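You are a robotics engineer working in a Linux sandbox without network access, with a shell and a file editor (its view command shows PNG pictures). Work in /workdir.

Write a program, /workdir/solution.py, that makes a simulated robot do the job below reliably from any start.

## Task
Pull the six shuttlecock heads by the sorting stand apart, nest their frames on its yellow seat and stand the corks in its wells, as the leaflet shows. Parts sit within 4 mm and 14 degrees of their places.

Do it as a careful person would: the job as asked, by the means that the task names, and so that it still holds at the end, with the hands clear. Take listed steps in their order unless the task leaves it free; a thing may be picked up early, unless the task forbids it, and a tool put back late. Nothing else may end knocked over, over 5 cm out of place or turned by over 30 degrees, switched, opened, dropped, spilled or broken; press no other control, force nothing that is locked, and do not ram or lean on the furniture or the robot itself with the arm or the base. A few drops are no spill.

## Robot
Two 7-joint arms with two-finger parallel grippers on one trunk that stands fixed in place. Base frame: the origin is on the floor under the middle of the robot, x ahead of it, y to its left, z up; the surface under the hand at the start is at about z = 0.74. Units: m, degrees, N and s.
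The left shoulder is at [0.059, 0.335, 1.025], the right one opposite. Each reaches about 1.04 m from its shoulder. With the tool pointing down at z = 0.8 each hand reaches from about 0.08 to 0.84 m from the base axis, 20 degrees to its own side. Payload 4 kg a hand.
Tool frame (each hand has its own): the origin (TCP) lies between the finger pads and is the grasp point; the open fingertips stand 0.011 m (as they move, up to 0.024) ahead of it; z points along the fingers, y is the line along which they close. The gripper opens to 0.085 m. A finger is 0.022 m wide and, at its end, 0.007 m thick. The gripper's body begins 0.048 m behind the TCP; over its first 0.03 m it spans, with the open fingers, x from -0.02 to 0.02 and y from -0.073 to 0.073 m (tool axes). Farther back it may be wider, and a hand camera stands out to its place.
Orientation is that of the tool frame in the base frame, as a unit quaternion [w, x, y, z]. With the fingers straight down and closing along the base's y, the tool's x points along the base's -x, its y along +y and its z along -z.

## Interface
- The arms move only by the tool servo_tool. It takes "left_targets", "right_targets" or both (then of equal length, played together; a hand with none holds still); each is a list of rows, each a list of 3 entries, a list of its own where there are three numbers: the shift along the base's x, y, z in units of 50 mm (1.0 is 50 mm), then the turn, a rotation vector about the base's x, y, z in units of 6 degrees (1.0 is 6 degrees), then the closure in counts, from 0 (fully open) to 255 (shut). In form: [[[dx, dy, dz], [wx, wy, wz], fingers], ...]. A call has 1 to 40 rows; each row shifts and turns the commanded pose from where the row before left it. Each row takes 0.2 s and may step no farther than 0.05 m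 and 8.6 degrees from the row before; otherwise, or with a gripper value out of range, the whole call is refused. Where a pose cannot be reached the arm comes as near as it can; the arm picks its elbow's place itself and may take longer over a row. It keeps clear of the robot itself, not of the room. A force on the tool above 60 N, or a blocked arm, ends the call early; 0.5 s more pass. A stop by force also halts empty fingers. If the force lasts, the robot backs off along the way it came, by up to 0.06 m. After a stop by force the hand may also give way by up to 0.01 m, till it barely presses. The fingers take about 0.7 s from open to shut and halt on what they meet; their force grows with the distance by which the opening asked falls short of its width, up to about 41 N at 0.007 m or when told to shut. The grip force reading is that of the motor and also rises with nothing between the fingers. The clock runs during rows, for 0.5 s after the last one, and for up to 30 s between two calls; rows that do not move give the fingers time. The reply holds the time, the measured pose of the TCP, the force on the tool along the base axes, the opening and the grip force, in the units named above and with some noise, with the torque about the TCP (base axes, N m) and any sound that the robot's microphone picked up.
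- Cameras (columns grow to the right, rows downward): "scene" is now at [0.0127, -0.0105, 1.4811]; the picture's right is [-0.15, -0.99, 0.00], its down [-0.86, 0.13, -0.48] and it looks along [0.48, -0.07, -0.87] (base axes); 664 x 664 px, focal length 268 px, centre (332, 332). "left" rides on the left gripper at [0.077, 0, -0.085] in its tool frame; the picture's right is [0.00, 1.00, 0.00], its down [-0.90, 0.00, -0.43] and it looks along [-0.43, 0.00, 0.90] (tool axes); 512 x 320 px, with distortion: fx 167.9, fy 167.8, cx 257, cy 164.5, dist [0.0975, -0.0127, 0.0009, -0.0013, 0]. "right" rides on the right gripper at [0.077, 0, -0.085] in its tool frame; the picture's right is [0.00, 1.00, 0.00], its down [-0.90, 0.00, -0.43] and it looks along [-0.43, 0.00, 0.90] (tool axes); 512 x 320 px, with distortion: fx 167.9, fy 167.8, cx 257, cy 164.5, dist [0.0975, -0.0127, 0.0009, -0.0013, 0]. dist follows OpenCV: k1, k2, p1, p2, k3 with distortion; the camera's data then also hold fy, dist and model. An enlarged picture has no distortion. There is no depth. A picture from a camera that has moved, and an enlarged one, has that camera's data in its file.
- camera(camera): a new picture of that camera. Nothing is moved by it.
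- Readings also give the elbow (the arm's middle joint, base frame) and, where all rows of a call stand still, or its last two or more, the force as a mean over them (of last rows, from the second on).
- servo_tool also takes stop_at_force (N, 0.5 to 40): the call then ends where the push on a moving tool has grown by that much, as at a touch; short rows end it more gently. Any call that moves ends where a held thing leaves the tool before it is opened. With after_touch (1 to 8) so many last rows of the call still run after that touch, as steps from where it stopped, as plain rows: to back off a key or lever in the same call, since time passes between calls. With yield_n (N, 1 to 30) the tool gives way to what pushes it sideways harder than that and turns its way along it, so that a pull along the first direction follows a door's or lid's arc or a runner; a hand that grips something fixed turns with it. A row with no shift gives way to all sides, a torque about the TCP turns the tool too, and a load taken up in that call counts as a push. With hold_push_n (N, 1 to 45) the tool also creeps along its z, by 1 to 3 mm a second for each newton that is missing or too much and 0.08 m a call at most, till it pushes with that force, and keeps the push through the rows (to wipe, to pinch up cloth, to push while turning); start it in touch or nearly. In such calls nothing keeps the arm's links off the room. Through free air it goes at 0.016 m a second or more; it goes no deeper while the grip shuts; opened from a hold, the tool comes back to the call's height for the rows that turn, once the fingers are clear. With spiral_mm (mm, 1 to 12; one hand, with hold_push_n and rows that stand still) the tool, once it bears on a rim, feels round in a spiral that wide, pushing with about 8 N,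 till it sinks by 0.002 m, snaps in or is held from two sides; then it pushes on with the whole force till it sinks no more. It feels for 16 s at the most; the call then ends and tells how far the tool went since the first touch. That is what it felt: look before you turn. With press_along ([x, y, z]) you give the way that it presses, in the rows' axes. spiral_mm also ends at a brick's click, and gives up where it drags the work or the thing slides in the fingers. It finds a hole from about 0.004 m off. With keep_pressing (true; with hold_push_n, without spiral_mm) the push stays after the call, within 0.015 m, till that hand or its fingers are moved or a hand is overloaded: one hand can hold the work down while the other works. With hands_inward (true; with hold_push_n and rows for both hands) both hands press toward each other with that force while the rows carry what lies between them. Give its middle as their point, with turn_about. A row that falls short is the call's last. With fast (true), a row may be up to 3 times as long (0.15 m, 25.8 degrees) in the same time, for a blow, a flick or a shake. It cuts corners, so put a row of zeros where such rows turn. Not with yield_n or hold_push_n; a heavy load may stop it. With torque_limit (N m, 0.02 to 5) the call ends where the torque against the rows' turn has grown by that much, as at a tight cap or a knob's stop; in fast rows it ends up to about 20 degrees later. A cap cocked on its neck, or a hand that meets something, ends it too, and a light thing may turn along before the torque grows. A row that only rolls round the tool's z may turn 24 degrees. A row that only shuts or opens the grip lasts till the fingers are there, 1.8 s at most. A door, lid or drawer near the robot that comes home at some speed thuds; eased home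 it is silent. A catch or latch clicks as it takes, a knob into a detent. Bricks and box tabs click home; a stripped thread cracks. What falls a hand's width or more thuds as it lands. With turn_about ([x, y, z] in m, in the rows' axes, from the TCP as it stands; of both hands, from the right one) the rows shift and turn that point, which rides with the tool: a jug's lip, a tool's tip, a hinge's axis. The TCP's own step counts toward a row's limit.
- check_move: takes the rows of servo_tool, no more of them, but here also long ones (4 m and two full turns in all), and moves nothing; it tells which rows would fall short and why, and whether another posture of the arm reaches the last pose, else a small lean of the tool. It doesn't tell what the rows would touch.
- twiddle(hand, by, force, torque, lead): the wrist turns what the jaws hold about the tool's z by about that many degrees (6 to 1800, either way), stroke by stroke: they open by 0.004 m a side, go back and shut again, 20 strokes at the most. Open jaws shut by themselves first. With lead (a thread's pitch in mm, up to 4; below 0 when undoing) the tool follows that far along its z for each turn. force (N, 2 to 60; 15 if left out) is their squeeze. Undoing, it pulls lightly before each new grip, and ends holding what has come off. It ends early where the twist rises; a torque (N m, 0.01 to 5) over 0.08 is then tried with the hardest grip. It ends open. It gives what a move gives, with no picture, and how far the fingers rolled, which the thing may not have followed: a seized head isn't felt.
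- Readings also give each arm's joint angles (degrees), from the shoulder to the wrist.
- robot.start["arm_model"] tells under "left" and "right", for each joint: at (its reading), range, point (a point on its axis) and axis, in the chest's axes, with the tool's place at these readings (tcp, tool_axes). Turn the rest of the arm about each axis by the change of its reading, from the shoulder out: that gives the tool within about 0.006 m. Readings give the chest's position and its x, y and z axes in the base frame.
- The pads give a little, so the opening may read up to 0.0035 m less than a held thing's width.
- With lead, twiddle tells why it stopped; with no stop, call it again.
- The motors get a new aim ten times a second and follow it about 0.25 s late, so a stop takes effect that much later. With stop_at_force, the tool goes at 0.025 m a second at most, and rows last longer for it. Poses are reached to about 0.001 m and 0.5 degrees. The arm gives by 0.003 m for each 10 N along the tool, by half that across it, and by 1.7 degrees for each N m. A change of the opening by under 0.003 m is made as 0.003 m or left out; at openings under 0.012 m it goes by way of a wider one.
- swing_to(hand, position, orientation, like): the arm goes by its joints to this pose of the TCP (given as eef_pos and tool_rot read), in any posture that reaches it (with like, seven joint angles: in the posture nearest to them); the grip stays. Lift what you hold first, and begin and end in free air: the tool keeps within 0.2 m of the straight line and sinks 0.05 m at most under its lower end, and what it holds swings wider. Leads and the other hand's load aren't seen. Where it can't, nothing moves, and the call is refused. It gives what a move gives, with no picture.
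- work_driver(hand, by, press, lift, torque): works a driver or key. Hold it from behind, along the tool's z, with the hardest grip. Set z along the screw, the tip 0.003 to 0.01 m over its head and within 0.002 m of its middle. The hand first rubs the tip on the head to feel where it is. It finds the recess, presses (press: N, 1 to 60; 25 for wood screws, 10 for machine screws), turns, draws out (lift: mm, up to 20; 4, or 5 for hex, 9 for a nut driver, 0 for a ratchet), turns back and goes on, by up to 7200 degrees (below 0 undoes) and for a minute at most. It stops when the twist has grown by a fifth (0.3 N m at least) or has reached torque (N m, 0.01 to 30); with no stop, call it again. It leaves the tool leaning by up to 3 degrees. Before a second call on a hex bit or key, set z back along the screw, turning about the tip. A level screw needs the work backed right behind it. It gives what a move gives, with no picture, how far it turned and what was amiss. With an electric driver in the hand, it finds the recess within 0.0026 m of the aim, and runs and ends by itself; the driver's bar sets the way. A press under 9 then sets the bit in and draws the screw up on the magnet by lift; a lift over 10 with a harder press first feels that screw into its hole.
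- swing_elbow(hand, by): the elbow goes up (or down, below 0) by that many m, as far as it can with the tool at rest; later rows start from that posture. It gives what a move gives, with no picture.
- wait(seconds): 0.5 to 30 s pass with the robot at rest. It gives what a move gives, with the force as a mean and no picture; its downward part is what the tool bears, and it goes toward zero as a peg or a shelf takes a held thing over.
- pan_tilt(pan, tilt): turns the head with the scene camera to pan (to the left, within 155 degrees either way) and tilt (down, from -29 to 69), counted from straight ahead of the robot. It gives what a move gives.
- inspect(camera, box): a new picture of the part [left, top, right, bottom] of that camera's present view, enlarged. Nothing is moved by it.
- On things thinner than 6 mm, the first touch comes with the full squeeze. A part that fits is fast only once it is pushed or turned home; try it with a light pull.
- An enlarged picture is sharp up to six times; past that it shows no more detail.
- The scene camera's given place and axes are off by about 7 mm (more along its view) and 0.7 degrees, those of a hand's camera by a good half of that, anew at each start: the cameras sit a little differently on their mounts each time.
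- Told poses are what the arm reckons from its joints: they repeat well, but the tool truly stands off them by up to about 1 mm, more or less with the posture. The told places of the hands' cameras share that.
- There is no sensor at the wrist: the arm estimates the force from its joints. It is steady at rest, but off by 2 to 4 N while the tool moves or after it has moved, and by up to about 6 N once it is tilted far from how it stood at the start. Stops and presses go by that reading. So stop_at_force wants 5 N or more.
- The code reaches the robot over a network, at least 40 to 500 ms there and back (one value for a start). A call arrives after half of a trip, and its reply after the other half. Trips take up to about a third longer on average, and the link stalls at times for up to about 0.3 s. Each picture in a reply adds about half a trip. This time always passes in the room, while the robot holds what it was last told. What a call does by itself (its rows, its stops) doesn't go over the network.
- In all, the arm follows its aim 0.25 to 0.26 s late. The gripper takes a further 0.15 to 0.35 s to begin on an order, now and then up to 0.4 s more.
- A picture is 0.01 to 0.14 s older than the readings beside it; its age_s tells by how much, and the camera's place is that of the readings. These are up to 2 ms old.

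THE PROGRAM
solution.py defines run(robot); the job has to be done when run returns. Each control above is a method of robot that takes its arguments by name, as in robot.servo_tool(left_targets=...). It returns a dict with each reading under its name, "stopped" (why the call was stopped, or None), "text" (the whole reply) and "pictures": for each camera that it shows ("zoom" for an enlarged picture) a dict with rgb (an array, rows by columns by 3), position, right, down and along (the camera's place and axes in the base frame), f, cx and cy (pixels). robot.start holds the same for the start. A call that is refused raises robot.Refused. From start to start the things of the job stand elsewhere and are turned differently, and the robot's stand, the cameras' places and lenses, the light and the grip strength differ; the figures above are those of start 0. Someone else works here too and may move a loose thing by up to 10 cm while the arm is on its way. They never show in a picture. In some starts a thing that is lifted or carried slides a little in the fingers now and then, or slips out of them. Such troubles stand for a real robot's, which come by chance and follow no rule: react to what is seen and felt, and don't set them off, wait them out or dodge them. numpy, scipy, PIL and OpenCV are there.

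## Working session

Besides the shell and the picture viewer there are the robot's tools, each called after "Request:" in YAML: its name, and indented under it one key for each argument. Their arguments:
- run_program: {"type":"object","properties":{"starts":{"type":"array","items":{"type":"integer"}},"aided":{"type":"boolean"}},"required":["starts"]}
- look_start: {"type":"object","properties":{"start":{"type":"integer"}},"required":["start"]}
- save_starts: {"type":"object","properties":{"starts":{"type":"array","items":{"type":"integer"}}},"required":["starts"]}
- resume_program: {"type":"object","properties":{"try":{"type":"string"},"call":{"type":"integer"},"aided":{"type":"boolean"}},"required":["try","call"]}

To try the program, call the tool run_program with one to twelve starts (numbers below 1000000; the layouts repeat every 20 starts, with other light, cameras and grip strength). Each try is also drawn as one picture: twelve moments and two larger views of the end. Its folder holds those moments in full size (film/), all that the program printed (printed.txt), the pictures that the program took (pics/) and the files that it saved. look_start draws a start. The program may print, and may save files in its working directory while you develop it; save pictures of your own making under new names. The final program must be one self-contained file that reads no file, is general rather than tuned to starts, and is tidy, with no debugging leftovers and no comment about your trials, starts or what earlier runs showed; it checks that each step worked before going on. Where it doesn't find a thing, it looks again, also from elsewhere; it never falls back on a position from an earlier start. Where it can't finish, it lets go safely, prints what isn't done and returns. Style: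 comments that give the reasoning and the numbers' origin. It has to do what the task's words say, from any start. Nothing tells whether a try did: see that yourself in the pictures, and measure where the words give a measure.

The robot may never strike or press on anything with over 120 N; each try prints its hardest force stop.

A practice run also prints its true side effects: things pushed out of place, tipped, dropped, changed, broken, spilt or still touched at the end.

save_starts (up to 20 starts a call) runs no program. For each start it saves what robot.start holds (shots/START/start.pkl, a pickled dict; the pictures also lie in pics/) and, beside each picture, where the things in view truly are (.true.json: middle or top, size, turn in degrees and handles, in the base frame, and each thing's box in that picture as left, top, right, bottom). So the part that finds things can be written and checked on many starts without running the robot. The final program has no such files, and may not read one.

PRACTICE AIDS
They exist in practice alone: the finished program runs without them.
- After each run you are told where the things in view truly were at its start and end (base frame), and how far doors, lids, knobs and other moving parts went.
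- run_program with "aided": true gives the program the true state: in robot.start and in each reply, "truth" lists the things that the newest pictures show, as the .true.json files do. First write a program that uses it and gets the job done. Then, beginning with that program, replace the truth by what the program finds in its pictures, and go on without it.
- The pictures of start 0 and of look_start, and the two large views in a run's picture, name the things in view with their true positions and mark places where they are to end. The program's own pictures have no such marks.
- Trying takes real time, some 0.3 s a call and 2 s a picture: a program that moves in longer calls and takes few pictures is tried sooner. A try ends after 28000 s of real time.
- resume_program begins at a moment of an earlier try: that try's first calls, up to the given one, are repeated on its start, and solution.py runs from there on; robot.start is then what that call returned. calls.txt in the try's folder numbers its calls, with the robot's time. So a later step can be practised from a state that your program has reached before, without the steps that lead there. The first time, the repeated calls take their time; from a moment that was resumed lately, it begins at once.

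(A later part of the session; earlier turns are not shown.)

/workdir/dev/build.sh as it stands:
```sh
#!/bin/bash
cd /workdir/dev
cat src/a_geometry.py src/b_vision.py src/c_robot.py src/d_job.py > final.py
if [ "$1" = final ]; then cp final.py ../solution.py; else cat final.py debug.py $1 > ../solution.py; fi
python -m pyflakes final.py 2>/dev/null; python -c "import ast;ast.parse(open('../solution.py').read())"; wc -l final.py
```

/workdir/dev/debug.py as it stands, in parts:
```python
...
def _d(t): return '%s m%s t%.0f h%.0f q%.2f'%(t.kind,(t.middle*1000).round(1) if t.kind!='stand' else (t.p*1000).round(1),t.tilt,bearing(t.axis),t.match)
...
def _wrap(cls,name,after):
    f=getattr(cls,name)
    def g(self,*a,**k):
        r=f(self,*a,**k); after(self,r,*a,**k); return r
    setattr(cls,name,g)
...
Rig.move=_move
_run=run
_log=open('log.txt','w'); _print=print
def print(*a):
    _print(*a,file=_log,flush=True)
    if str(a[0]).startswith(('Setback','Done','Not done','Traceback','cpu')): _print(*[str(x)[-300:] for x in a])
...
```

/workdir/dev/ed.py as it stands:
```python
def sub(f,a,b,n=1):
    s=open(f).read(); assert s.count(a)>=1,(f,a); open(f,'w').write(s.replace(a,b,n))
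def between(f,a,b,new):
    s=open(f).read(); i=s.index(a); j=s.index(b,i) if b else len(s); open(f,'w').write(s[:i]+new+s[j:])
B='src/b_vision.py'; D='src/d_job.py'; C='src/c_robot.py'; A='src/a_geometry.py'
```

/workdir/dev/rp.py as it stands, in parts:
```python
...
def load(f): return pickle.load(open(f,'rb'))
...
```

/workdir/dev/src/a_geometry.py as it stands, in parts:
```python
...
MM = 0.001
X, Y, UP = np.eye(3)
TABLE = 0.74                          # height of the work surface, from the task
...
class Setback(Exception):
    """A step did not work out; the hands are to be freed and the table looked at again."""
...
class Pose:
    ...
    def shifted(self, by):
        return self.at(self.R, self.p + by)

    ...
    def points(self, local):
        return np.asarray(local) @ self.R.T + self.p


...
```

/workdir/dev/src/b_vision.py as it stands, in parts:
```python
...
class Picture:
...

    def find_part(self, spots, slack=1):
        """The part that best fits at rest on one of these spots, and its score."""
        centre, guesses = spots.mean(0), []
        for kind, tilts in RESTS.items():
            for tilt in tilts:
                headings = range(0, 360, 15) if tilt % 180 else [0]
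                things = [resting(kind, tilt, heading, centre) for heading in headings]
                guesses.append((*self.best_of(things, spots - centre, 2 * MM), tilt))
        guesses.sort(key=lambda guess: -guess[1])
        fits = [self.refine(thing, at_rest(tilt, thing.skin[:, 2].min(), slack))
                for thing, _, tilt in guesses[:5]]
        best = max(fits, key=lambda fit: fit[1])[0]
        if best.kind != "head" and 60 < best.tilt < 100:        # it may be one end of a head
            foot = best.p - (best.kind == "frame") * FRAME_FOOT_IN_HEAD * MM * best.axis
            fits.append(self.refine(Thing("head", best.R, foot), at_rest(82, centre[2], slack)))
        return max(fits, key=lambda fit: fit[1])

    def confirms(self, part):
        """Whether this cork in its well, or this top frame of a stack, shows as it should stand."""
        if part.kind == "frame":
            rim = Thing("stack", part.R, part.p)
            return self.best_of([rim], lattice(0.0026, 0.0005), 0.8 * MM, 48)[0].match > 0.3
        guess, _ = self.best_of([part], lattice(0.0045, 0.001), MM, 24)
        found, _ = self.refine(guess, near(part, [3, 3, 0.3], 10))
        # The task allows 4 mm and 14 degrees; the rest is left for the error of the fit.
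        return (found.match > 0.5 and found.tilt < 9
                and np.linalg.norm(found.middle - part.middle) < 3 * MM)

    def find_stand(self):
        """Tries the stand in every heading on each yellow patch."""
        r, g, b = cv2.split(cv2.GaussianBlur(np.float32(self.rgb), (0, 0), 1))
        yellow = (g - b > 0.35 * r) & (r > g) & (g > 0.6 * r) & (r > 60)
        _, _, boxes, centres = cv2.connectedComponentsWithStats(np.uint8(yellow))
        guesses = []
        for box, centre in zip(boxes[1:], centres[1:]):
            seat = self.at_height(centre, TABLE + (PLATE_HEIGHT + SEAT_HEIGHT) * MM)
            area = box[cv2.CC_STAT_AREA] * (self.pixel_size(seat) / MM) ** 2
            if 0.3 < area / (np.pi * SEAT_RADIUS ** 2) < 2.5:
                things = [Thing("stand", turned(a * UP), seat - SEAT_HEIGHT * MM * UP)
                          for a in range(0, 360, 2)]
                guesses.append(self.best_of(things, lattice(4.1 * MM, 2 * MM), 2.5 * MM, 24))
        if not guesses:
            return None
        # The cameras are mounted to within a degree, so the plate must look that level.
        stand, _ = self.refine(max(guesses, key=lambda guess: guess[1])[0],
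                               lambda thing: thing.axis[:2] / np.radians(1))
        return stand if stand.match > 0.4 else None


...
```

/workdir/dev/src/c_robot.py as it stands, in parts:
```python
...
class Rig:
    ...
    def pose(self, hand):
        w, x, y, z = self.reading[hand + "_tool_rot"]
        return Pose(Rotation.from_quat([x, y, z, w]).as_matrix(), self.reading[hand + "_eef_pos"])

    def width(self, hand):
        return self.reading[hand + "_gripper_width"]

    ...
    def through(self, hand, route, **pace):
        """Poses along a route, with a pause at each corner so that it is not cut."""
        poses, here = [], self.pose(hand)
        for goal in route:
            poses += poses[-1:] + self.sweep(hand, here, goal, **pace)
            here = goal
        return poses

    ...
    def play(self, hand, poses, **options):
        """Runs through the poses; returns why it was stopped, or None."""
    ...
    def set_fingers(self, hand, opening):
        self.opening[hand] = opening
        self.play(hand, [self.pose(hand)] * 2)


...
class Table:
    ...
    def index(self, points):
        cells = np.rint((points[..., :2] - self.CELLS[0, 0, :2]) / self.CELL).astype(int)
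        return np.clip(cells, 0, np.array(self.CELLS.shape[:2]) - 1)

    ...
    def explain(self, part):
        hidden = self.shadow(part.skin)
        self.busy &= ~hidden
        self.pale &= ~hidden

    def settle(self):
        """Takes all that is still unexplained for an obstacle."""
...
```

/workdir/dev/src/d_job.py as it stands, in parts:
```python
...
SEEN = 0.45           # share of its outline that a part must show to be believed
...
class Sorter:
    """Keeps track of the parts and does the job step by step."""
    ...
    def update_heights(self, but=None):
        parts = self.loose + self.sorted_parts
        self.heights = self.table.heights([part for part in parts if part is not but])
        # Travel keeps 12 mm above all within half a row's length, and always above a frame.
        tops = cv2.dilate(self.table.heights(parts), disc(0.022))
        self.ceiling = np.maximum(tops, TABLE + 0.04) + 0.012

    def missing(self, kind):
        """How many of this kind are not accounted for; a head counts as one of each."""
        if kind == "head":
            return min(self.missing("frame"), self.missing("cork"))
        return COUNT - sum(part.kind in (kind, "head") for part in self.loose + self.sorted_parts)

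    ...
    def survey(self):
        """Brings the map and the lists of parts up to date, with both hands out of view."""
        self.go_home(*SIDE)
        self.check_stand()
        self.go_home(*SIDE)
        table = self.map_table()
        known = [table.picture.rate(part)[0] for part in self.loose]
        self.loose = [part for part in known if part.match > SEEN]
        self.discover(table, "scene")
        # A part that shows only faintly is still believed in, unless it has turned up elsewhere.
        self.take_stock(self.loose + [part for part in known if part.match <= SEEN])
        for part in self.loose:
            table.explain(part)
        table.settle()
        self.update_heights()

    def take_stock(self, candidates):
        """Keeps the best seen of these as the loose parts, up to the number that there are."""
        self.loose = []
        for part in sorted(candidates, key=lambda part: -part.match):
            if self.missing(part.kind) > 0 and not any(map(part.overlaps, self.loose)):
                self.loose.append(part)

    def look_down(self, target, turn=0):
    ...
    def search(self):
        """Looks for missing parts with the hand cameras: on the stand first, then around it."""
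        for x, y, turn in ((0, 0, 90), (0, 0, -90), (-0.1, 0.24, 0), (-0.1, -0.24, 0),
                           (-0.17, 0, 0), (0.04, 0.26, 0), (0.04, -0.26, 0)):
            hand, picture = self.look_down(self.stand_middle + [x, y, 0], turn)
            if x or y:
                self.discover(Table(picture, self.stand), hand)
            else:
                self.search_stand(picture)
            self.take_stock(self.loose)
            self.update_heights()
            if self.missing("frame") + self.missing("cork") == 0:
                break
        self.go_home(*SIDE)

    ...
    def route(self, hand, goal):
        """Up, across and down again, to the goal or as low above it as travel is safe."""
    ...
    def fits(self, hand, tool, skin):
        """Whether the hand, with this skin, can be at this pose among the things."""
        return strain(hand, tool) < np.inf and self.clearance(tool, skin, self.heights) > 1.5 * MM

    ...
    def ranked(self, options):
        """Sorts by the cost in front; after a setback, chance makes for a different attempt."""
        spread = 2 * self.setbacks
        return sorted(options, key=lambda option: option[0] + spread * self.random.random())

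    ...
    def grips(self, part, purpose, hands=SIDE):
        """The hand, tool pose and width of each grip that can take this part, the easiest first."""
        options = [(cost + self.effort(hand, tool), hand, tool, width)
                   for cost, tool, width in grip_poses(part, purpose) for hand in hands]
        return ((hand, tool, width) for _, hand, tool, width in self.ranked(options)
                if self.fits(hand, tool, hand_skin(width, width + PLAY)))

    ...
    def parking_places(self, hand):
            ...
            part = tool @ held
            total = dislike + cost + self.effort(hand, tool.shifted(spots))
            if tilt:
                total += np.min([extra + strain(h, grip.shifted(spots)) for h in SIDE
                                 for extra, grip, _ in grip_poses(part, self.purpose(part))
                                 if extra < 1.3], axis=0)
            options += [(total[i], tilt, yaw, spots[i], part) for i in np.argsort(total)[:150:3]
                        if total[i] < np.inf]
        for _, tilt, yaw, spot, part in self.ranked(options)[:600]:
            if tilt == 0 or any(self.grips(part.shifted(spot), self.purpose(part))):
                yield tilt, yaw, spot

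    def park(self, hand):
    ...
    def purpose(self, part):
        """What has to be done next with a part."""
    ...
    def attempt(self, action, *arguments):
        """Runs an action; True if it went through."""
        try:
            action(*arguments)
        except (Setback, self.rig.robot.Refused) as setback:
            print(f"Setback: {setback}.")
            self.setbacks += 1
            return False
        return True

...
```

View /tmp/m.png

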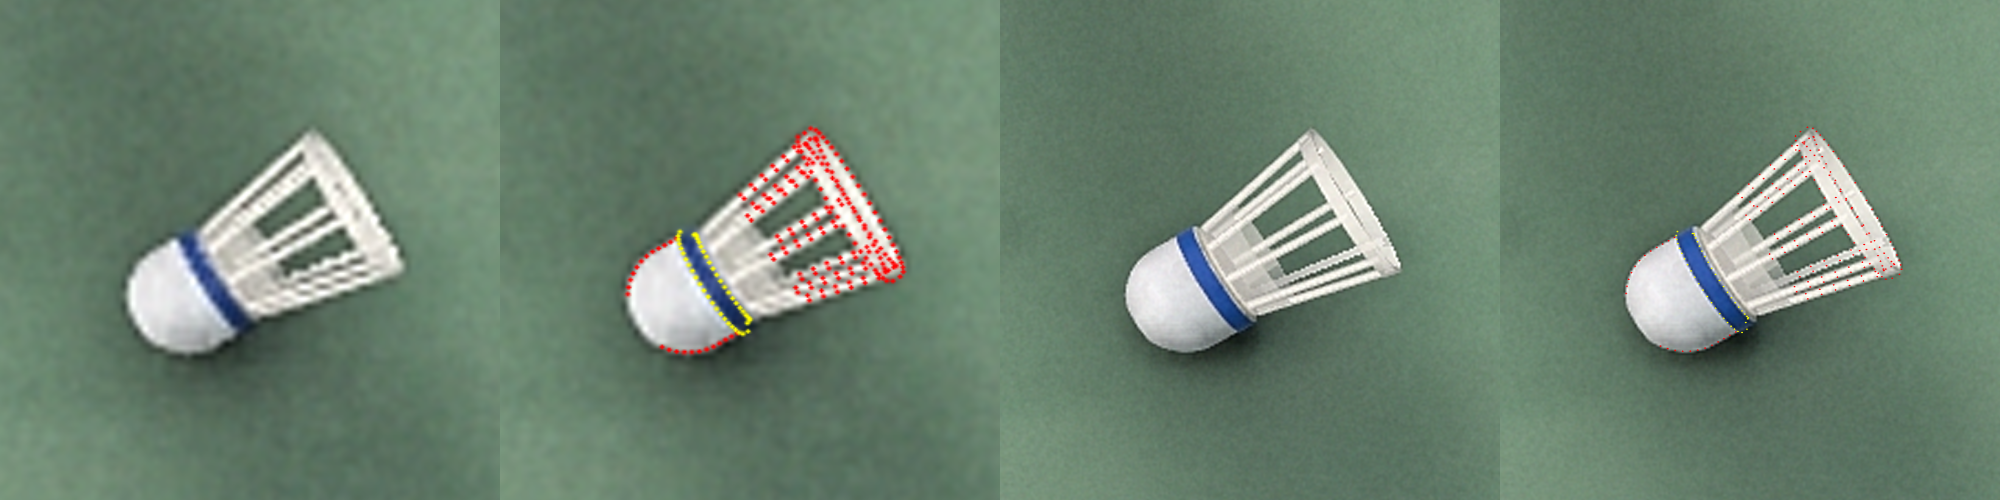

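```bash
cd /workdir/dev; sed -i "s/\[5:12\]/[6:13]/" t13.py; cp src/b_vision.py /tmp/b_new.py; python t13.py 2>&1 | tail -8; python - <<'EOF'
import re
new=open('/tmp/b_new.py').read(); old=open('src_bak1/b_vision.py').read()
f=lambda s:s[s.index('    def find_part'):s.index('    def confirms')]
open('src/b_vision.py','w').write(new.replace(f(new),f(old)))
EOF
echo OLD; python t13.py 2>&1 | tail -20; cp /tmp/b_new.py src/b_vision.py
```

```text
382 bad 0 min match [0.48 0.57 0.76] t 0.23875158931675403
OLD
382 bad 7 min match [0.48 0.53 0.75] t 0.2234264659345551
('../runs/016_start9/pics/022_zoom', 'head m[492.7 305.  755.8] t82 h-60 q0.00', 'cork m[480.4 321.2 753.1] t89 h-56 q0.97')
('../runs/016_start9/pics/025_zoom', 'head m[492.7 305.  755.8] t82 h-60 q0.00', 'cork m[480.4 321.2 753.1] t89 h-56 q0.97')
('../runs/016_start9/pics/025_zoom', 'head m[492.7 305.  755.8] t82 h-60 q0.00', 'cork m[480.4 321.2 753.1] t89 h-56 q0.97')
('../runs/016_start9/pics/028_zoom', 'head m[492.7 305.  755.8] t82 h-60 q0.00', 'cork m[480.3 321.3 753.1] t89 h-56 q0.97')
('../runs/017_start17/pics/024_zoom', 'head m[502.3 151.9 755.8] t82 h-40 q0.00', 'head m[495.4 149.  756.2] t83 h-43 q0.54')
('../runs/017_start17/pics/028_zoom', 'head m[443.5 -29.3 755.8] t82 h-95 q0.00', 'head m[444.7 -30.4 755.6] t82 h-86 q0.50')
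('../runs/015_start3/pics/029_zoom', 'head m[265.4  18.8 755.8] t82 h-61 q0.00', 'head m[259.9  15.3 755.6] t81 h-62 q0.52')
```

```bash
cd /workdir/dev; python - <<'EOF'
exec(open('ed.py').read())
sub(D,'''            return None
        return tool if self.fits(hand, tool, skin) else None
''','''            return None
        # If the fingertips would land first, the part is let go from up to 5 mm higher.
        tool = tool.shifted(np.clip(TABLE + 2 * MM - tool.points(skin)[:, 2].min(), 0, 5 * MM) * UP)
        return tool if self.fits(hand, tool, skin) else None
''')
sub(D,'''        for _, tilt, yaw, spot, part in self.ranked(options)[:600]:
            if tilt == 0 or any(self.grips(part.shifted(spot), self.purpose(part))):
                yield tilt, yaw, spot
''','''        options = self.ranked(options)
        # The next grip must fit even if the part rolls by 3 mm; failing that, any place will do.
        for _, tilt, yaw, spot, part in options[:300]:
            if tilt == 0 or all(any(self.grips(part.shifted(spot + roll), self.purpose(part)))
                                for roll in 3 * MM * np.array([X, -X, Y, -Y])):
                yield tilt, yaw, spot
        yield from (option[1:4] for option in options)
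''')
sub(D,'''        self.take_stock(self.loose + [part for part in known if part.match <= SEEN])
        for part in self.loose:
            table.explain(part)
        table.settle()
        self.update_heights()

    def take_stock(self, candidates):
        """Keeps the best seen of these as the loose parts, up to the number that there are."""
        self.loose = []
        for part in sorted(candidates, key=lambda part: -part.match):
            if self.missing(part.kind) > 0 and not any(map(part.overlaps, self.loose)):
                self.loose.append(part)
''','''        self.take_stock(self.loose + [part for part in known if part.match <= SEEN])

    def take_stock(self, candidates):
        """Keeps the best seen of these as the loose parts, up to the number that there are."""
        self.loose = []
        for part in sorted(candidates, key=lambda part: -part.match):
            if self.missing(part.kind) > 0 and not any(map(part.overlaps, self.loose)):
                self.loose.append(part)
                self.table.explain(part)
        self.table.settle()
        self.update_heights()
''')
sub(D,'''            self.take_stock(self.loose)
            self.update_heights()
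''','''            self.take_stock(self.loose)
''')
sub(D,'''        """Runs an action; True if it went through."""
        try:
            action(*arguments)
        except (Setback, self.rig.robot.Refused) as setback:
''','''        """Runs an action; True if it went through. A fit to a useless picture raises ValueError."""
        try:
            action(*arguments)
        except (Setback, ValueError, self.rig.robot.Refused) as setback:
''')
EOF
cat > inj.py <<'EOF'

# ---- fault injection (development only)
import random as _rnd
_R=_rnd.Random(); _I=dict(n=0,p=dict(head=0.15,frame=0.12,cork=0.08,sortframe=0.25,sortcork=0.25),max=7)
def _seed(s,r,robot): _R.seed(int(robot.start['left_eef_pos'][0]*1e5)+7)
_wrap(Sorter,'__init__',_seed)
_so=Sorter.sort
def _sort(s,hand):
    _I['sort']=True
    try: _so(s,hand)
    finally: _I['sort']=False
Sorter.sort=_sort
_hv=Sorter.hover
def _hover(s,hand,goal):
    if hand in s.held and _I['n']<_I['max']:
        k=('sort' if _I.get('sort') else '')+s.held[hand].kind
        if _R.random()<_I['p'][k]:
            _I['n']+=1
            poses=s.rig.through(hand,s.route(hand,goal),step=0.02); f=_R.uniform(0.5,1.2) if _I.get('sort') else _R.uniform(0.1,1.1)
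            s.rig.play(hand,poses[:max(1,int(f*len(poses)))])
            print('INJECT drop',k,hand,_d(s.rig.pose(hand)@s.held[hand])); _print('INJECT',k,'%.2f'%f)
            s.rig.set_fingers(hand,s.rig.width(hand)+0.012); s.rig.set_fingers(hand,0)
            raise Setback('injected slip')
    _hv(s,hand,goal)
Sorter.hover=_hover
EOF
python - <<'EOF'
s=open('/workdir/dev/debug.py').read()
if '_at=' not in s:
    s=s.replace("_run=run\n","""_at=Sorter.attempt
def _attempt(s,action,*a):
    def g(*a):
        try: action(*a)
        except ValueError: print(_tb.format_exc()); raise
    return _at(s,g,*a)
Sorter.attempt=_attempt
_run=run
""")
    open('/workdir/dev/debug.py','w').write(s)
EOF
./build.sh inj.py
```

```text
1575 final.py
```

Request:
run_program:
  starts: [0,1,4,7,9,12,15,16]
  aided: true

```text
start 0: the program ran to its end; ended at 780 s after 371 calls; force stops 0; side effects: none; picture: runs/018_start0/film.png
truly, at the start (base frame, m): used cork middle [0.43, 0.195, 0.753], turned -63.0 degrees; used frame middle [0.442, 0.171, 0.757], turned -63.0 degrees; used cork middle [0.321, 0.098, 0.753], turned 97.0 degrees; used frame middle [0.318, 0.124, 0.757], turned 97.0 degrees; used cork middle [0.338, 0.013, 0.753], turned -54.0 degrees; used frame middle [0.354, -0.008, 0.757], turned -54.0 degrees; used cork middle [0.256, -0.084, 0.753], turned -71.0 degrees; used frame middle [0.265, -0.109, 0.757], turned -71.0 degrees; used cork middle [0.327, -0.24, 0.753], turned 72.0 degrees; used frame middle [0.335, -0.215, 0.757], turned 72.0 degrees; used cork middle [0.516, -0.271, 0.753], turned -77.0 degrees; used frame middle [0.522, -0.297, 0.757], turned -77.0 degrees; setting cone middle [0.45, 0.375, 0.775], turned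 90.0 degrees; leaflet middle [0.698, 0.0, 0.873], turned -74.0 degrees; setting cone middle [0.52, 0.415, 0.775], turned 90.0 degrees; setting cone middle [0.375, 0.375, 0.775], turned 90.0 degrees
truly, at the end (base frame, m): used cork middle [0.364, -0.198, 0.751], turned -140.0 degrees; used frame middle [0.425, 0.184, 0.755], turned 6.0 degrees; used cork middle [0.292, -0.079, 0.751], turned 139.0 degrees; used frame middle [0.328, 0.066, 0.76], turned 101.0 degrees; used cork middle [0.28, -0.15, 0.751], turned 160.0 degrees; used frame middle [0.353, -0.017, 0.76], turned 35.0 degrees; used cork middle [0.352, -0.114, 0.751], turned 141.0 degrees; used frame middle [0.388, 0.116, 0.76], turned 100.0 degrees; used cork middle [0.316, 0.21, 0.751], turned -81.0 degrees; used frame middle [0.525, 0.186, 0.755], turned 23.0 degrees; used cork middle [0.292, -0.053, 0.753], turned 52.0 degrees; used frame middle [0.272, -0.036, 0.757], turned 52.0 degrees; red thumb nut middle [0.39, -0.6, 0.864], turned -90.0 degrees; setting cone middle [0.45, 0.45, 0.775], turned 90.0 degrees; setting cone middle [0.375, 0.45, 0.775], turned 90.0 degrees; drive wheel middle [0.39, -0.659, 0.814], turned -90.0 degrees
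INJECT cork 0.24
Setback: injected slip.
INJECT frame 0.79
Setback: injected slip.
INJECT head 1.08
Setback: injected slip.
INJECT frame 0.55
Setback: injected slip.
Setback: the left hand lost its part.
Setback: the frame is no longer where it was.
Setback: no hand can get at the frame.
Setback: no hand can get at the frame.
Setback: no hand can get at the frame.
Setback: no hand can get at the frame.
Setback: no hand can get at the frame.
Setback: no hand can get at the frame.
Setback: no hand can get at the frame.
Setback: no hand can get at the frame.
Setback: no hand can get at the frame.
Setback: no hand can get at the frame.
Not done: 6 of the frames are not nested, and 6 of the wells are empty.
cpu 70

start 1: the program ran to its end; ended at 1372 s after 601 calls; force stops 0; side effects: none; picture: runs/018_start1/film.png
truly, at the start (base frame, m): used cork middle [0.457, 0.207, 0.753], turned -36.0 degrees; used frame middle [0.478, 0.192, 0.757], turned -36.0 degrees; used cork middle [0.39, -0.004, 0.753], turned 92.0 degrees; used frame middle [0.389, 0.022, 0.757], turned 92.0 degrees; used cork middle [0.316, 0.113, 0.753], turned -102.0 degrees; used frame middle [0.311, 0.087, 0.757], turned -102.0 degrees; used cork middle [0.343, -0.053, 0.753], turned -86.0 degrees; used frame middle [0.344, -0.079, 0.757], turned -86.0 degrees; used cork middle [0.285, -0.222, 0.753], turned 47.0 degrees; used frame middle [0.303, -0.202, 0.757], turned 47.0 degrees; used cork middle [0.485, -0.181, 0.753], turned -74.0 degrees; used frame middle [0.492, -0.206, 0.757], turned -74.0 degrees; leaflet middle [0.686, -0.047, 0.873], turned -73.0 degrees; setting cone middle [0.45, 0.375, 0.775], turned 90.0 degrees; setting cone middle [0.52,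 0.415, 0.775], turned 90.0 degrees; setting cone middle [0.375, 0.375, 0.775], turned 90.0 degrees
truly, at the end (base frame, m): used cork middle [0.353, 0.138, 0.751], turned -160.0 degrees; used frame middle [0.47, 0.022, 0.771], turned -148.0 degrees; used cork middle [0.353, 0.067, 0.751], turned 10.0 degrees; used frame middle [0.376, -0.21, 0.76], turned -28.0 degrees; used cork middle [0.268, -0.114, 0.751], turned 143.0 degrees; used frame middle [0.435, 0.126, 0.76], turned 140.0 degrees; used cork middle [0.34, -0.126, 0.751], turned -127.0 degrees; used frame middle [0.403, 0.012, 0.761], turned 100.0 degrees; used cork middle [0.364, 0.21, 0.751], turned -153.0 degrees; used frame middle [0.367, -0.068, 0.76], turned -101.0 degrees; used cork middle [0.294, 0.103, 0.751], turned 160.0 degrees; used frame middle [0.425, 0.199, 0.76], turned 80.0 degrees; red thumb nut middle [0.39, -0.6, 0.864], turned -90.0 degrees; setting cone middle [0.45, 0.45, 0.775], turned 90.0 degrees; setting cone middle [0.375, 0.45, 0.775], turned 90.0 degrees; drive wheel middle [0.39, -0.659, 0.814], turned -90.0 degrees
INJECT cork 0.46
Setback: injected slip.
INJECT cork 1.08
Setback: injected slip.
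INJECT cork 0.86
Setback: injected slip.
INJECT head 0.59
Setback: injected slip.
INJECT sortframe 0.57
Setback: injected slip.
INJECT sortframe 0.82
Setback: injected slip.
Setback: the frame is no longer where it was.
Setback: the frame is no longer where it was.
Setback: the frame is no longer where it was.
Setback: the frame is no longer where it was.
Setback: the frame is no longer where it was.
Setback: the frame is no longer where it was.
Setback: the frame is no longer where it was.
Setback: the frame is no longer where it was.
Setback: the frame is no longer where it was.
Not done: 5 of the frames are not nested, and 6 of the wells are empty.
cpu 140

start 4: the program ran to its end; ended at 1824 s after 1138 calls; force stops 0; side effects: none; picture: runs/018_start4/film.png
truly, at the start (base frame, m): used cork middle [0.495, 0.265, 0.753], turned -49.0 degrees; used frame middle [0.512, 0.245, 0.757], turned -49.0 degrees; used cork middle [0.419, 0.279, 0.753], turned 103.0 degrees; used frame middle [0.413, 0.304, 0.757], turned 103.0 degrees; used cork middle [0.306, 0.182, 0.753], turned -85.0 degrees; used frame middle [0.308, 0.156, 0.757], turned -85.0 degrees; used cork middle [0.449, 0.066, 0.753], turned -97.0 degrees; used frame middle [0.446, 0.04, 0.757], turned -97.0 degrees; used cork middle [0.41, -0.072, 0.753], turned 63.0 degrees; used frame middle [0.422, -0.049, 0.757], turned 63.0 degrees; used cork middle [0.604, -0.028, 0.753], turned -49.0 degrees; used frame middle [0.621, -0.047, 0.757], turned -49.0 degrees; setting cone middle [0.5, 0.525, 0.775], turned 90.0 degrees; setting cone middle [0.425, 0.525, 0.775], turned 90.0 degrees; setting cone middle [0.57, 0.565, 0.775], turned 90.0 degrees; setting cone middle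 [0.5, 0.6, 0.775], turned 90.0 degrees
truly, at the end (base frame, m): used cork middle [0.354, 0.234, 0.751], turned 177.0 degrees; used frame middle [0.588, -0.091, 0.755], turned -105.0 degrees; used cork middle [0.417, 0.233, 0.751], turned -118.0 degrees; used frame middle [0.46, -0.067, 0.76], turned -100.0 degrees; used cork middle [0.509, -0.126, 0.751], turned 156.0 degrees; used frame middle [0.363, 0.02, 0.76], turned 100.0 degrees; used cork middle [0.439, -0.174, 0.751], turned 128.0 degrees; used frame middle [0.328, 0.104, 0.76], turned 130.0 degrees; used cork middle [0.377, 0.15, 0.751], turned -160.0 degrees; used frame middle [0.413, 0.078, 0.76], turned 3.0 degrees; used cork middle [0.604, -0.028, 0.753], turned -49.0 degrees; used frame middle [0.621, -0.047, 0.757], turned -49.0 degrees; red thumb nut middle [0.44, -0.45, 0.864], turned -90.0 degrees; wheel guard middle [0.44, -0.55, 0.86], turned -90.0 degrees; drive wheel middle [0.44, -0.509, 0.814], turned -90.0 degrees; drive wheel middle [0.44, -0.591, 0.814], turned -90.0 degrees
INJECT frame 0.63
Setback: injected slip.
INJECT head 0.76
Setback: injected slip.
INJECT head 0.41
Setback: injected slip.
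INJECT cork 0.88
Setback: injected slip.
INJECT cork 0.18
Setback: injected slip.
INJECT frame 1.07
Setback: injected slip.
INJECT cork 0.47
Setback: injected slip.
Not done: 6 of the frames are not nested, and 6 of the wells are empty.
cpu 97

start 7: the program ran to its end; ended at 946 s after 536 calls; force stops 0; side effects: none; picture: runs/018_start7/film.png
truly, at the start (base frame, m): used cork middle [0.561, 0.185, 0.753], turned -25.0 degrees; used frame middle [0.585, 0.174, 0.757], turned -25.0 degrees; used cork middle [0.281, 0.079, 0.753], turned 83.0 degrees; used frame middle [0.284, 0.105, 0.757], turned 83.0 degrees; used cork middle [0.27, -0.032, 0.753], turned -41.0 degrees; used frame middle [0.29, -0.049, 0.757], turned -41.0 degrees; used cork middle [0.366, -0.052, 0.753], turned -92.0 degrees; used frame middle [0.365, -0.078, 0.757], turned -92.0 degrees; used cork middle [0.28, -0.188, 0.753], turned 51.0 degrees; used frame middle [0.296, -0.168, 0.757], turned 51.0 degrees; used cork middle [0.521, -0.228, 0.753], turned -48.0 degrees; used frame middle [0.538, -0.247, 0.757], turned -48.0 degrees; setting cone middle [0.45, 0.375, 0.775], turned 90.0 degrees; setting cone middle [0.375, 0.375, 0.775], turned 90.0 degrees; setting cone middle [0.52, 0.415, 0.775], turned 90.0 degrees; setting cone middle [0.45, 0.45, 0.775], turned 90.0 degrees
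truly, at the end (base frame, m): 
INJECT cork 0.21
Setback: injected slip.
INJECT head 0.36
Setback: injected slip.
INJECT head 0.35
Setback: injected slip.
INJECT sortframe 0.61
Setback: injected slip.
INJECT sortcork 0.78
Setback: injected slip.
INJECT sortcork 0.73
Setback: injected slip.
Setback: there is no place for the cork.
Setback: there is no place for the cork.
Setback: there is no place for the cork.
Setback: there is no place for the cork.
Setback: there is no place for the cork.
Setback: there is no place for the cork.
Setback: there is no place for the cork.
Setback: there is no place for the cork.
Setback: there is no place for the cork.
Setback: there is no place for the cork.
Setback: there is no place for the cork.
Setback: there is no place for the cork.
Not done: 0 of the frames are not nested, and 5 of the wells are empty.
cpu 47

start 9: the program ran to its end; ended at 1557 s after 810 calls; force stops 0; side effects: used cork on the floor; picture: runs/018_start9/film.png
truly, at the start (base frame, m): used cork middle [0.484, 0.32, 0.753], turned -60.0 degrees; used frame middle [0.497, 0.298, 0.757], turned -60.0 degrees; used cork middle [0.381, 0.163, 0.753], turned 78.0 degrees; used frame middle [0.387, 0.189, 0.757], turned 78.0 degrees; used cork middle [0.279, 0.144, 0.753], turned -73.0 degrees; used frame middle [0.286, 0.119, 0.757], turned -73.0 degrees; used cork middle [0.253, 0.058, 0.753], turned -81.0 degrees; used frame middle [0.257, 0.032, 0.757], turned -81.0 degrees; used cork middle [0.36, -0.109, 0.753], turned 66.0 degrees; used frame middle [0.37, -0.085, 0.757], turned 66.0 degrees; used cork middle [0.471, -0.108, 0.753], turned -33.0 degrees; used frame middle [0.493, -0.122, 0.757], turned -33.0 degrees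; setting cone middle [0.52, 0.515, 0.775], turned 90.0 degrees; setting cone middle [0.45, 0.475, 0.775], turned 90.0 degrees; setting cone middle [0.45, 0.55, 0.775], turned 90.0 degrees; setting cone middle [0.375, 0.475, 0.775], turned 90.0 degrees
truly, at the end (base frame, m): used cork middle [0.446, 0.055, 0.759], turned -161.0 degrees; used frame middle [0.423, 0.438, 0.755], turned -19.0 degrees; used cork middle [0.494, 0.007, 0.759], turned 99.0 degrees; used frame middle [0.47, 0.122, 0.771], turned 98.0 degrees; used cork middle [0.446, 0.008, 0.759], turned 92.0 degrees; used frame middle [0.47, 0.122, 0.811], turned 117.0 degrees; used cork middle [0.494, -0.04, 0.759], turned 90.0 degrees; used frame middle [0.47, 0.122, 0.791], turned 100.0 degrees; used frame middle [0.47, 0.122, 0.801], turned -100.0 degrees; used cork middle [0.494, 0.055, 0.759], turned 150.0 degrees; used frame middle [0.47, 0.122, 0.781], turned 161.0 degrees; red thumb nut middle [0.39, -0.5, 0.864], turned -90.0 degrees; wheel guard middle [0.39, -0.6, 0.86], turned -90.0 degrees; drive wheel middle [0.39, -0.559, 0.814], turned -90.0 degrees; setting cone middle [0.45, 0.475, 0.775], turned 90.0 degrees; drive wheel middle [0.39, -0.641, 0.814], turned -90.0 degrees
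INJECT cork 1.05
Setback: injected slip.
INJECT sortframe 0.65
Setback: injected slip.
Setback: the frame is no longer where it was.
INJECT sortcork 0.65
Setback: injected slip.
Setback: there is no place for the cork.
Setback: the cork met something above its place.
Setback: the cork met something above its place.
INJECT sortcork 1.08
Setback: injected slip.
Setback: the fingers met something above the cork.
Setback: the fingers met something above the cork.
Setback: the fingers missed the cork.
Setback: the fingers missed the cork.
Setback: the fingers missed the cork.
Setback: the cork is no longer where it was.
Setback: the cork is no longer where it was.
Setback: the cork is no longer where it was.
Setback: the cork is no longer where it was.
Setback: the cork is no longer where it was.
Setback: the cork is no longer where it was.
Setback: the cork is no longer where it was.
Setback: the cork is no longer where it was.
Setback: the cork is no longer where it was.
Not done: 0 of the frames are not nested, and 1 of the wells are empty.
cpu 95

start 12: the program ran to its end; ended at 1391 s after 750 calls; force stops 0; side effects: none; picture: runs/018_start12/film.png
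truly, at the start (base frame, m): used cork middle [0.555, 0.126, 0.753], turned -71.0 degrees; used frame middle [0.564, 0.101, 0.757], turned -71.0 degrees; used cork middle [0.298, 0.057, 0.753], turned 34.0 degrees; used frame middle [0.319, 0.071, 0.757], turned 34.0 degrees; used cork middle [0.333, -0.045, 0.753], turned -57.0 degrees; used frame middle [0.347, -0.067, 0.757], turned -57.0 degrees; used cork middle [0.336, -0.153, 0.753], turned -114.0 degrees; used frame middle [0.325, -0.177, 0.757], turned -114.0 degrees; used cork middle [0.405, -0.224, 0.753], turned 57.0 degrees; used frame middle [0.419, -0.202, 0.757], turned 57.0 degrees; used cork middle [0.438, -0.296, 0.753], turned -22.0 degrees; used frame middle [0.462, -0.306, 0.757], turned -22.0 degrees; setting cone middle [0.5, 0.325, 0.775], turned 90.0 degrees; leaflet middle [0.704, -0.174, 0.873], turned -98.0 degrees; setting cone middle [0.425, 0.325, 0.775], turned 90.0 degrees; setting cone middle [0.57, 0.365, 0.775], turned 90.0 degrees
truly, at the end (base frame, m): used cork middle [0.496, -0.192, 0.759], turned -76.0 degrees; used frame middle [0.52, -0.027, 0.811], turned -100.0 degrees; used cork middle [0.544, -0.19, 0.759], turned 130.0 degrees; used frame middle [0.52, -0.027, 0.821], turned 159.0 degrees; used cork middle [0.544, -0.094, 0.76], turned 90.0 degrees; used frame middle [0.52, -0.028, 0.801], turned -180.0 degrees; used cork middle [0.496, -0.143, 0.759], turned -105.0 degrees; used frame middle [0.52, -0.028, 0.781], turned -104.0 degrees; used cork middle [0.544, -0.143, 0.759], turned 149.0 degrees; used frame middle [0.52, -0.028, 0.771], turned -100.0 degrees; used cork middle [0.496, -0.095, 0.759], turned 90.0 degrees; used frame middle [0.52, -0.028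, 0.791], turned 161.0 degrees; red thumb nut middle [0.44, -0.65, 0.864], turned -90.0 degrees; setting cone middle [0.425, 0.4, 0.775], turned 90.0 degrees; green speed band middle [0.335, 0.48, 0.759], turned 90.0 degrees; setting cone middle [0.5, 0.4, 0.775], turned 90.0 degrees
INJECT cork 0.80
Setback: injected slip.
INJECT frame 1.09
Setback: injected slip.
INJECT cork 1.07
Setback: injected slip.
INJECT frame 0.45
Setback: injected slip.
INJECT frame 0.46
Setback: injected slip.
Setback: the frame is no longer where it was.
INJECT frame 0.51
Setback: injected slip.
INJECT cork 0.52
Setback: injected slip.
Done: six frames are nested on the seat, and a cork stands in each well.
cpu 76

start 15: the program ran to its end; ended at 1267 s after 598 calls; force stops 0; side effects: none; picture: runs/018_start15/film.png
truly, at the start (base frame, m): used cork middle [0.581, 0.272, 0.753], turned -80.0 degrees; used frame middle [0.586, 0.247, 0.757], turned -80.0 degrees; used cork middle [0.397, 0.25, 0.753], turned 57.0 degrees; used frame middle [0.411, 0.272, 0.757], turned 57.0 degrees; used cork middle [0.451, 0.214, 0.753], turned -89.0 degrees; used frame middle [0.452, 0.188, 0.757], turned -89.0 degrees; used cork middle [0.473, 0.103, 0.753], turned -143.0 degrees; used frame middle [0.453, 0.087, 0.757], turned -143.0 degrees; used cork middle [0.516, -0.115, 0.753], turned 89.0 degrees; used frame middle [0.517, -0.089, 0.757], turned 89.0 degrees; used cork middle [0.59, -0.105, 0.753], turned -65.0 degrees; used frame middle [0.601, -0.129, 0.757], turned -65.0 degrees; setting cone middle [0.525, 0.525, 0.775], turned 90.0 degrees; setting cone middle [0.6, 0.525, 0.775], turned 90.0 degrees; red speed band middle [0.435, 0.584, 0.759],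 turned 90.0 degrees; setting cone middle [0.525, 0.6, 0.775], turned 90.0 degrees
truly, at the end (base frame, m): used cork middle [0.581, 0.272, 0.753], turned -80.0 degrees; used frame middle [0.586, 0.247, 0.757], turned -80.0 degrees; used cork middle [0.425, -0.03, 0.751], turned -140.0 degrees; used frame middle [0.507, -0.008, 0.76], turned -100.0 degrees; used cork middle [0.424, 0.102, 0.751], turned 80.0 degrees; used frame middle [0.497, 0.067, 0.76], turned 81.0 degrees; used cork middle [0.511, 0.13, 0.751], turned -99.0 degrees; used frame middle [0.436, -0.128, 0.76], turned -100.0 degrees; used cork middle [0.52, -0.091, 0.751], turned 120.0 degrees; used frame middle [0.448, 0.186, 0.76], turned 124.0 degrees; used cork middle [0.423, -0.199, 0.753], turned 89.0 degrees; used frame middle [0.437, 0.032, 0.76], turned 100.0 degrees; red thumb nut middle [0.54, -0.45, 0.864], turned -90.0 degrees; wheel guard middle [0.54, -0.55, 0.86], turned -90.0 degrees; drive wheel middle [0.54, -0.509, 0.814], turned -90.0 degrees; drive wheel middle [0.54, -0.591, 0.814], turned -90.0 degrees
INJECT cork 0.24
Setback: injected slip.
Setback: there is no room to grip the cork.
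INJECT frame 0.69
Setback: injected slip.
Setback: there is no room to grip the cork.
Not done: 6 of the frames are not nested, and 6 of the wells are empty.
cpu 72

start 16: the program ran to its end; ended at 972 s after 485 calls; force stops 0; side effects: none; picture: runs/018_start16/film.png
truly, at the start (base frame, m): used cork middle [0.624, 0.207, 0.753], turned -30.0 degrees; used frame middle [0.647, 0.194, 0.757], turned -30.0 degrees; used cork middle [0.456, 0.209, 0.753], turned 46.0 degrees; used frame middle [0.474, 0.227, 0.757], turned 46.0 degrees; used cork middle [0.39, 0.089, 0.753], turned -71.0 degrees; used frame middle [0.399, 0.064, 0.757], turned -71.0 degrees; used cork middle [0.455, -0.025, 0.753], turned -100.0 degrees; used frame middle [0.45, -0.05, 0.757], turned -100.0 degrees; used cork middle [0.417, -0.168, 0.753], turned 28.0 degrees; used frame middle [0.44, -0.156, 0.757], turned 28.0 degrees; used cork middle [0.624, -0.199, 0.753], turned -23.0 degrees; used frame middle [0.648, -0.209, 0.757], turned -23.0 degrees; setting cone middle [0.475, 0.425, 0.775], turned 90.0 degrees; setting cone middle [0.55, 0.425, 0.775], turned 90.0 degrees; setting cone middle [0.475, 0.5, 0.775], turned 90.0 degrees; red speed band middle [0.385, 0.484, 0.759], turned 90.0 degrees
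truly, at the end (base frame, m): used cork middle [0.351, 0.234, 0.751], turned -140.0 degrees; used frame middle [0.544, -0.175, 0.76], turned -100.0 degrees; used cork middle [0.412, 0.199, 0.751], turned -140.0 degrees; used frame middle [0.46, -0.114, 0.76], turned -101.0 degrees; used cork middle [0.377, -0.102, 0.751], turned 140.0 degrees; used frame middle [0.39, -0.018, 0.76], turned -20.0 degrees; used cork middle [0.448, -0.187, 0.751], turned 119.0 degrees; used frame middle [0.539, 0.132, 0.765], turned -47.0 degrees; used cork middle [0.46, 0.138, 0.751], turned -121.0 degrees; used frame middle [0.46, -0.03, 0.76], turned 133.0 degrees; used cork middle [0.377, -0.198, 0.751], turned 79.0 degrees; used frame middle [0.388, 0.103, 0.76], turned 34.0 degrees; red thumb nut middle [0.49, -0.55, 0.864], turned -90.0 degrees; wheel guard middle [0.49, -0.65, 0.86], turned -90.0 degrees; drive wheel middle [0.49, -0.609, 0.814], turned -90.0 degrees; setting cone middle [0.475, 0.5, 0.775], turned 90.0 degrees
INJECT cork 0.16
Setback: injected slip.
INJECT head 0.49
Setback: injected slip.
INJECT sortframe 0.70
Setback: injected slip.
INJECT sortframe 0.89
Setback: injected slip.
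Setback: the frame is no longer where it was.
Setback: the frame is no longer where it was.
Setback: the frame is no longer where it was.
Setback: the frame is no longer where it was.
Setback: the frame is no longer where it was.
Setback: the frame is no longer where it was.
Setback: the frame is no longer where it was.
Setback: the frame is no longer where it was.
Setback: the frame is no longer where it was.
Setback: the frame is no longer where it was.
Setback: the frame is no longer where it was.
Setback: the frame is no longer where it was.
Setback: the frame is no longer where it was.
Setback: the frame is no longer where it was.
Setback: the frame is no longer where it was.
Setback: the frame is no longer where it was.
Setback: the frame is no longer where it was.
Not done: 6 of the frames are not nested, and 6 of the wells are empty.
cpu 51
```

```bash
cd /workdir/runs; f(){ echo "=== $1"; grep -v "NOT CONF\|stop:" 018_start$1/log.txt | sed 's/ J\[.*//' | cut -c1-170 | sed -n "$2"; }; grep -n INJECT 018_start*/log.txt | cut -c1-120; f 0 '/INJECT drop frame/,$p' | tail -62 | head -44
```

```text
018_start0/log.txt:51:INJECT drop cork left cork m[376.2 234.3 806.1] t74 h-92 q0.00
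018_start0/log.txt:63:INJECT drop frame left frame m[457.9  99.1 825.5] t9 h64 q0.00
018_start0/log.txt:78:INJECT drop head right head m[350.5 -28.8 835.6] t45 h66 q0.85
018_start0/log.txt:83:INJECT drop frame right frame m[275.2  92.1 815.2] t102 h-115 q0.65
018_start1/log.txt:7:INJECT drop cork right cork m[ 346.  -139.9  814.6] t60 h81 q0.00
018_start1/log.txt:33:INJECT drop cork right cork m[ 388.2 -222.2  808.1] t0 h153 q0.97
018_start1/log.txt:47:INJECT drop cork left cork m[379.9 201.8 805.5] t79 h-98 q0.00
018_start1/log.txt:57:INJECT drop head left head m[350.9  17.4 819.6] t71 h180 q0.81
018_start1/log.txt:104:INJECT drop sortframe right frame m[342.   26.4 812.1] t1 h162 q0.77
018_start1/log.txt:114:INJECT drop sortframe left frame m[419.    8.7 822.7] t0 h172 q0.73
018_start12/log.txt:51:INJECT drop cork left cork m[404.9 227.8 806.6] t77 h-83 q0.00
018_start12/log.txt:63:INJECT drop frame left frame m[375.9 114.3 812.9] t0 h-126 q0.00
018_start12/log.txt:65:INJECT drop cork right cork m[ 400.3 -186.3  805.3] t79 h80 q0.00
018_start12/log.txt:100:INJECT drop frame left frame m[483.   78.3 794.4] t2 h-171 q0.70
018_start12/log.txt:128:INJECT drop frame right frame m[411.7  55.  796.3] t2 h172 q0.74
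018_start12/log.txt:155:INJECT drop frame right frame m[401.9 -23.6 818.8] t54 h-45 q0.67
018_start12/log.txt:169:INJECT drop cork left cork m[466.5 176.3 806.1] t81 h-103 q0.00
018_start15/log.txt:28:INJECT drop cork left cork m[507.8 112.7 812.2] t80 h-100 q0.94
018_start15/log.txt:57:INJECT drop frame left frame m[458.7 118.2 831.4] t15 h67 q0.00
018_start16/log.txt:37:INJECT drop cork right cork m[ 436.4 -243.1  807.1] t82 h91 q0.00
018_start16/log.txt:61:INJECT drop head right head m[ 537.3 -150.4  814.9] t92 h-122 q0.83
018_start16/log.txt:95:INJECT drop sortframe right frame m[479.6  39.7 813. ] t1 h148 q0.77
018_start16/log.txt:110:INJECT drop sortframe left frame m[568.8  73.8 852. ] t0 h-24 q0.74
018_start4/log.txt:21:INJECT drop frame right frame m[430.2 -46.7 836.6] t20 h-66 q0.00
018_start4/log.txt:43:INJECT drop head left head m[410.9 -16.1 825. ] t57 h-84 q0.80
018_start4/log.txt:48:INJECT drop head right head m[380.4 -39.3 816.3] t78 h-153 q0.74
018_start4/log.txt:57:INJECT drop cork left cork m[407.7 217.9 805.9] t81 h-114 q0.00
018_start4/log.txt:71:INJECT drop cork right cork m[ 436.9 -160.5  810.1] t80 h100 q0.97
018_start4/log.txt:78:INJECT drop frame right frame m[556.4 -77.9 812. ] t0 h60 q0.00
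018_start4/log.txt:85:INJECT drop cork left cork m[344.7 214.1 806.4] t62 h-98 q0.97
018_start7/log.txt:51:INJECT drop cork left cork m[362.9 247.5 806.6] t81 h-92 q0.00
018_start7/log.txt:56:INJECT drop head left head m[542.6 153.2 813.1] t80 h-32 q0.84
018_start7/log.txt:75:INJECT drop head left head m[548.7 146.3 807.5] t82 h-33 q0.68
018_start7/log.txt:109:INJECT drop sortframe left frame m[394.  -90.5 843. ] t2 h-157 q0.66
018_start7/log.txt:140:INJECT drop sortcork left cork m[ 454.7 -132.3  803.9] t0 h-167 q0.86
018_start7/log.txt:152:INJECT drop sortcork left cork m[ 422.9 -102.8  803.2] t0 h159 q0.92
018_start9/log.txt:79:INJECT drop cork left cork m[388.2 221.3 805.2] t79 h-61 q0.00
018_start9/log.txt:109:INJECT drop sortframe left frame m[450.1 -11.9 852.8] t1 h165 q0.65
018_start9/log.txt:126:INJECT drop sortcork right cork m[440.5  67.6 852.6] t0 h126 q0.97
018_start9/log.txt:196:INJECT drop sortcork left cork m[447.1 -40.4 802.5] t0 h86 q0.96
=== 0
INJECT drop frame left frame m[457.9  99.1 825.5] t9 h64 q0.00
Setback: injected slip.
  exam right cork d [ 0.4 -0.4  0.2] ang 0.4 q0.89 TRUE e[-0.2 -0.2 -0.3] dt1 #17
  down right cork m[ 388.6 -221.7  752.5] t79 h60 q0.89 low 739.5 lean 7 [-3.2, -3.1]
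t502 SURVEY 10 c0:0.85 c0:0.85 c0:0.84 h82:0.75 f0:0.72 c0:0.70 f0:0.63 c79:0.61 f0:0.61 f0:0.54 nested 0 wells 0 
  SEARCHED [] 1 0
  close left cork m[ 388.6 -221.   753.7] t85 h60 q0.97 d [-0.   0.7  0.7] 6 TRUE!! e[-0.4  0.   0.7] dt6
  take left lean 37 roll 0 w 0.0261
  exam left cork d [ 0.7 -0.1  1. ] ang 2.8 q0.96 TRUE e[-0.7 -0.5  0.6] dt-2 #20
  down left cork m[ 363.8 -197.9  752. ] t0 h30 q0.96 low 740.5 lean 45 [-6.0, -6.0]
t586 SURVEY 11 c0:0.88 c0:0.85 c0:0.85 c0:0.84 h82:0.75 f0:0.72 c0:0.72 f0:0.63 f0:0.61 f0:0.54 nested 0 wells 0 rF0.02 rF0.03
  close right head m[ 519.8 -288.   755.9] t81 h-76 q0.85 d [-1.3  0.5  0.3] 0 TRUE e[-0.1  0.4  0.3] dt-1
  take right lean 0 roll 0 w 0.0255
INJECT drop head right head m[350.5 -28.8 835.6] t45 h66 q0.85
Setback: injected slip.
t615 SURVEY 12 c0:0.87 c0:0.86 c0:0.85 h82:0.72 c0:0.75 c0:0.71 f76:0.69 f76:0.65 f0:0.63 f0:0.54 f0:-0.02 nested 0 wells 0 
  close right frame m[224.5  11.2 755.6] t76 h145 q0.65 d [1.6 0.9 0.2] 1 TRUE e[0.5 0.2 0.6] dt-0
  take right lean 20 roll 0 w 0.0391
INJECT drop frame right frame m[275.2  92.1 815.2] t102 h-115 q0.65
Setback: injected slip.
t642 SURVEY 13 c0:0.87 c0:0.85 c0:0.85 c0:0.74 f180:0.70 h82:0.72 c0:0.71 f76:0.65 f0:0.63 f0:0.54 f0:-0.02 nested 0 wells 0 
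  close left frame m[250.   37.1 760.1] t180 h20 q0.61 d [ 0.6  0.4 -0.2] 1 TRUE e[-0.  -0.9  0.1] dt-0
  take left lean 40 roll 0 w 0.0267
  exam left frame d [-0.3 -0.1  0.1] ang 0.5 q0.65 TRUE e[-0.2  0.1  0.5] dt-0 #21
Setback: the left hand lost its part.
t689 SURVEY 14 c0:0.87 c0:0.86 c0:0.85 c0:0.75 c0:0.72 h82:0.72 f76:0.65 f0:0.63 f76:0.46 f0:0.55 f0:-0.04 nested 0 wells 0 
Setback: the frame is no longer where it was.
t698 SURVEY 15 c0:0.87 c0:0.86 c0:0.85 c0:0.74 c0:0.72 h82:0.71 f76:0.65 f0:0.63 f0:0.54 f76:0.46 f0:-0.00 nested 0 wells 0 
  close right frame m[346.  -33.5 755.5] t76 h-152 q0.65 d [0.9 0.8 0. ] 1 TRUE e[-0.   0.5  0.5] dt-0
  take right lean 10 roll 10 w 0.0391
  exam right frame d [ 0.5 -0.6  0.4] ang 1.3 q0.69 TRUE e[ 0.   0.2 -0.6] dt-0 #22
  down right frame m[351.3 -29.5 754.9] t76 h-42 q0.69 low 739.3 lean 1 [-19.2, -11.5, -11.5]
t731 SURVEY 16 c0:0.87 c0:0.86 c0:0.85 c0:0.74 h82:0.72 c0:0.72 f0:0.63 f76:0.37 f0:0.54 f76:0.46 f0:-0.03 nested 0 wells 0 
  close right frame m[352.6 -32.  755.3] t78 h-42 q0.66 d [ 1.4 -0.8 -0.2] 2 TRUE e[ 1.6 -1.   0.3] dt2
  take right lean 34 roll 0 w 0.0389
  exam right frame d [-2.  -0.4  4. ] ang 0.9 q0.85 TRUE!! e[-1.   0.6 -2.8] dt-0 #23
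  down right frame m[352.2 -17.3 757.2] t0 h-152 q0.85 low 737.1 lean 43 [-9.1, -9.2]
t766 SURVEY 17 c0:0.87 c0:0.86 c0:0.85 c0:0.74 h82:0.71 c0:0.71 f0:0.62 f0:0.54 f0:0.48 f76:0.46 f0:-0.02 nested 0 wells 0 
Setback: no hand can get at the frame.
t766 SURVEY 18 c0:0.87 c0:0.86 c0:0.85 c0:0.74 c0:0.72 h82:0.71 f0:0.62 f0:0.54 f0:0.48 f76:0.46 f0:-0.03 nested 0 wells 0 
Setback: no hand can get at the frame.
t766 SURVEY 19 c0:0.87 c0:0.86 c0:0.85 c0:0.74 h82:0.71 c0:0.71 f0:0.63 f0:0.54 f0:0.48 f76:0.46 f0:-0.02 nested 0 wells 0 
Setback: no hand can get at the frame.
```

```bash
cd /workdir/runs; ls 018_start0/film 018_start0/ | head -40; python - <<'EOF'
import glob,json,cv2,numpy as np
ims=[]
for n in (0,1,4,7,9,15,16):
    zs=[z for z in sorted(glob.glob(f'018_start{n}/pics/*_zoom.json'),key=lambda z:int(z.split('/')[-1].split('_')[0])) if json.load(open(z))['position'][2]>1.4 and json.load(open(z))['f']<900]
    im=cv2.imread(zs[-1][:-5]+'.png')[130:530,30:634].copy(); cv2.putText(im,str(n),(10,30),0,1,(0,255,255),2); ims.append(im)
ims+= [ims[0]*0]*2
cv2.imwrite('/tmp/m.png',np.vstack([np.hstack(ims[i:i+3]) for i in (0,3,6)]))
EOF
```

```text
018_start0/:
calls.txt
conf018.pkl
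conf019.pkl
exam001.pkl
exam002.pkl
exam003.pkl
exam004.pkl
exam005.pkl
exam006.pkl
exam007.pkl
exam008.pkl
exam009.pkl
exam010.pkl
exam011.pkl
exam012.pkl
exam013.pkl
exam014.pkl
exam015.pkl
exam016.pkl
exam017.pkl
exam020.pkl
exam021.pkl
exam022.pkl
exam023.pkl
film
film.png
log.txt
map01.png
map02.png
map03.png
map04.png
map05.png
map06.png
map07.png
map08.png
map09.png
map10.png
map11.png
map12.png
```

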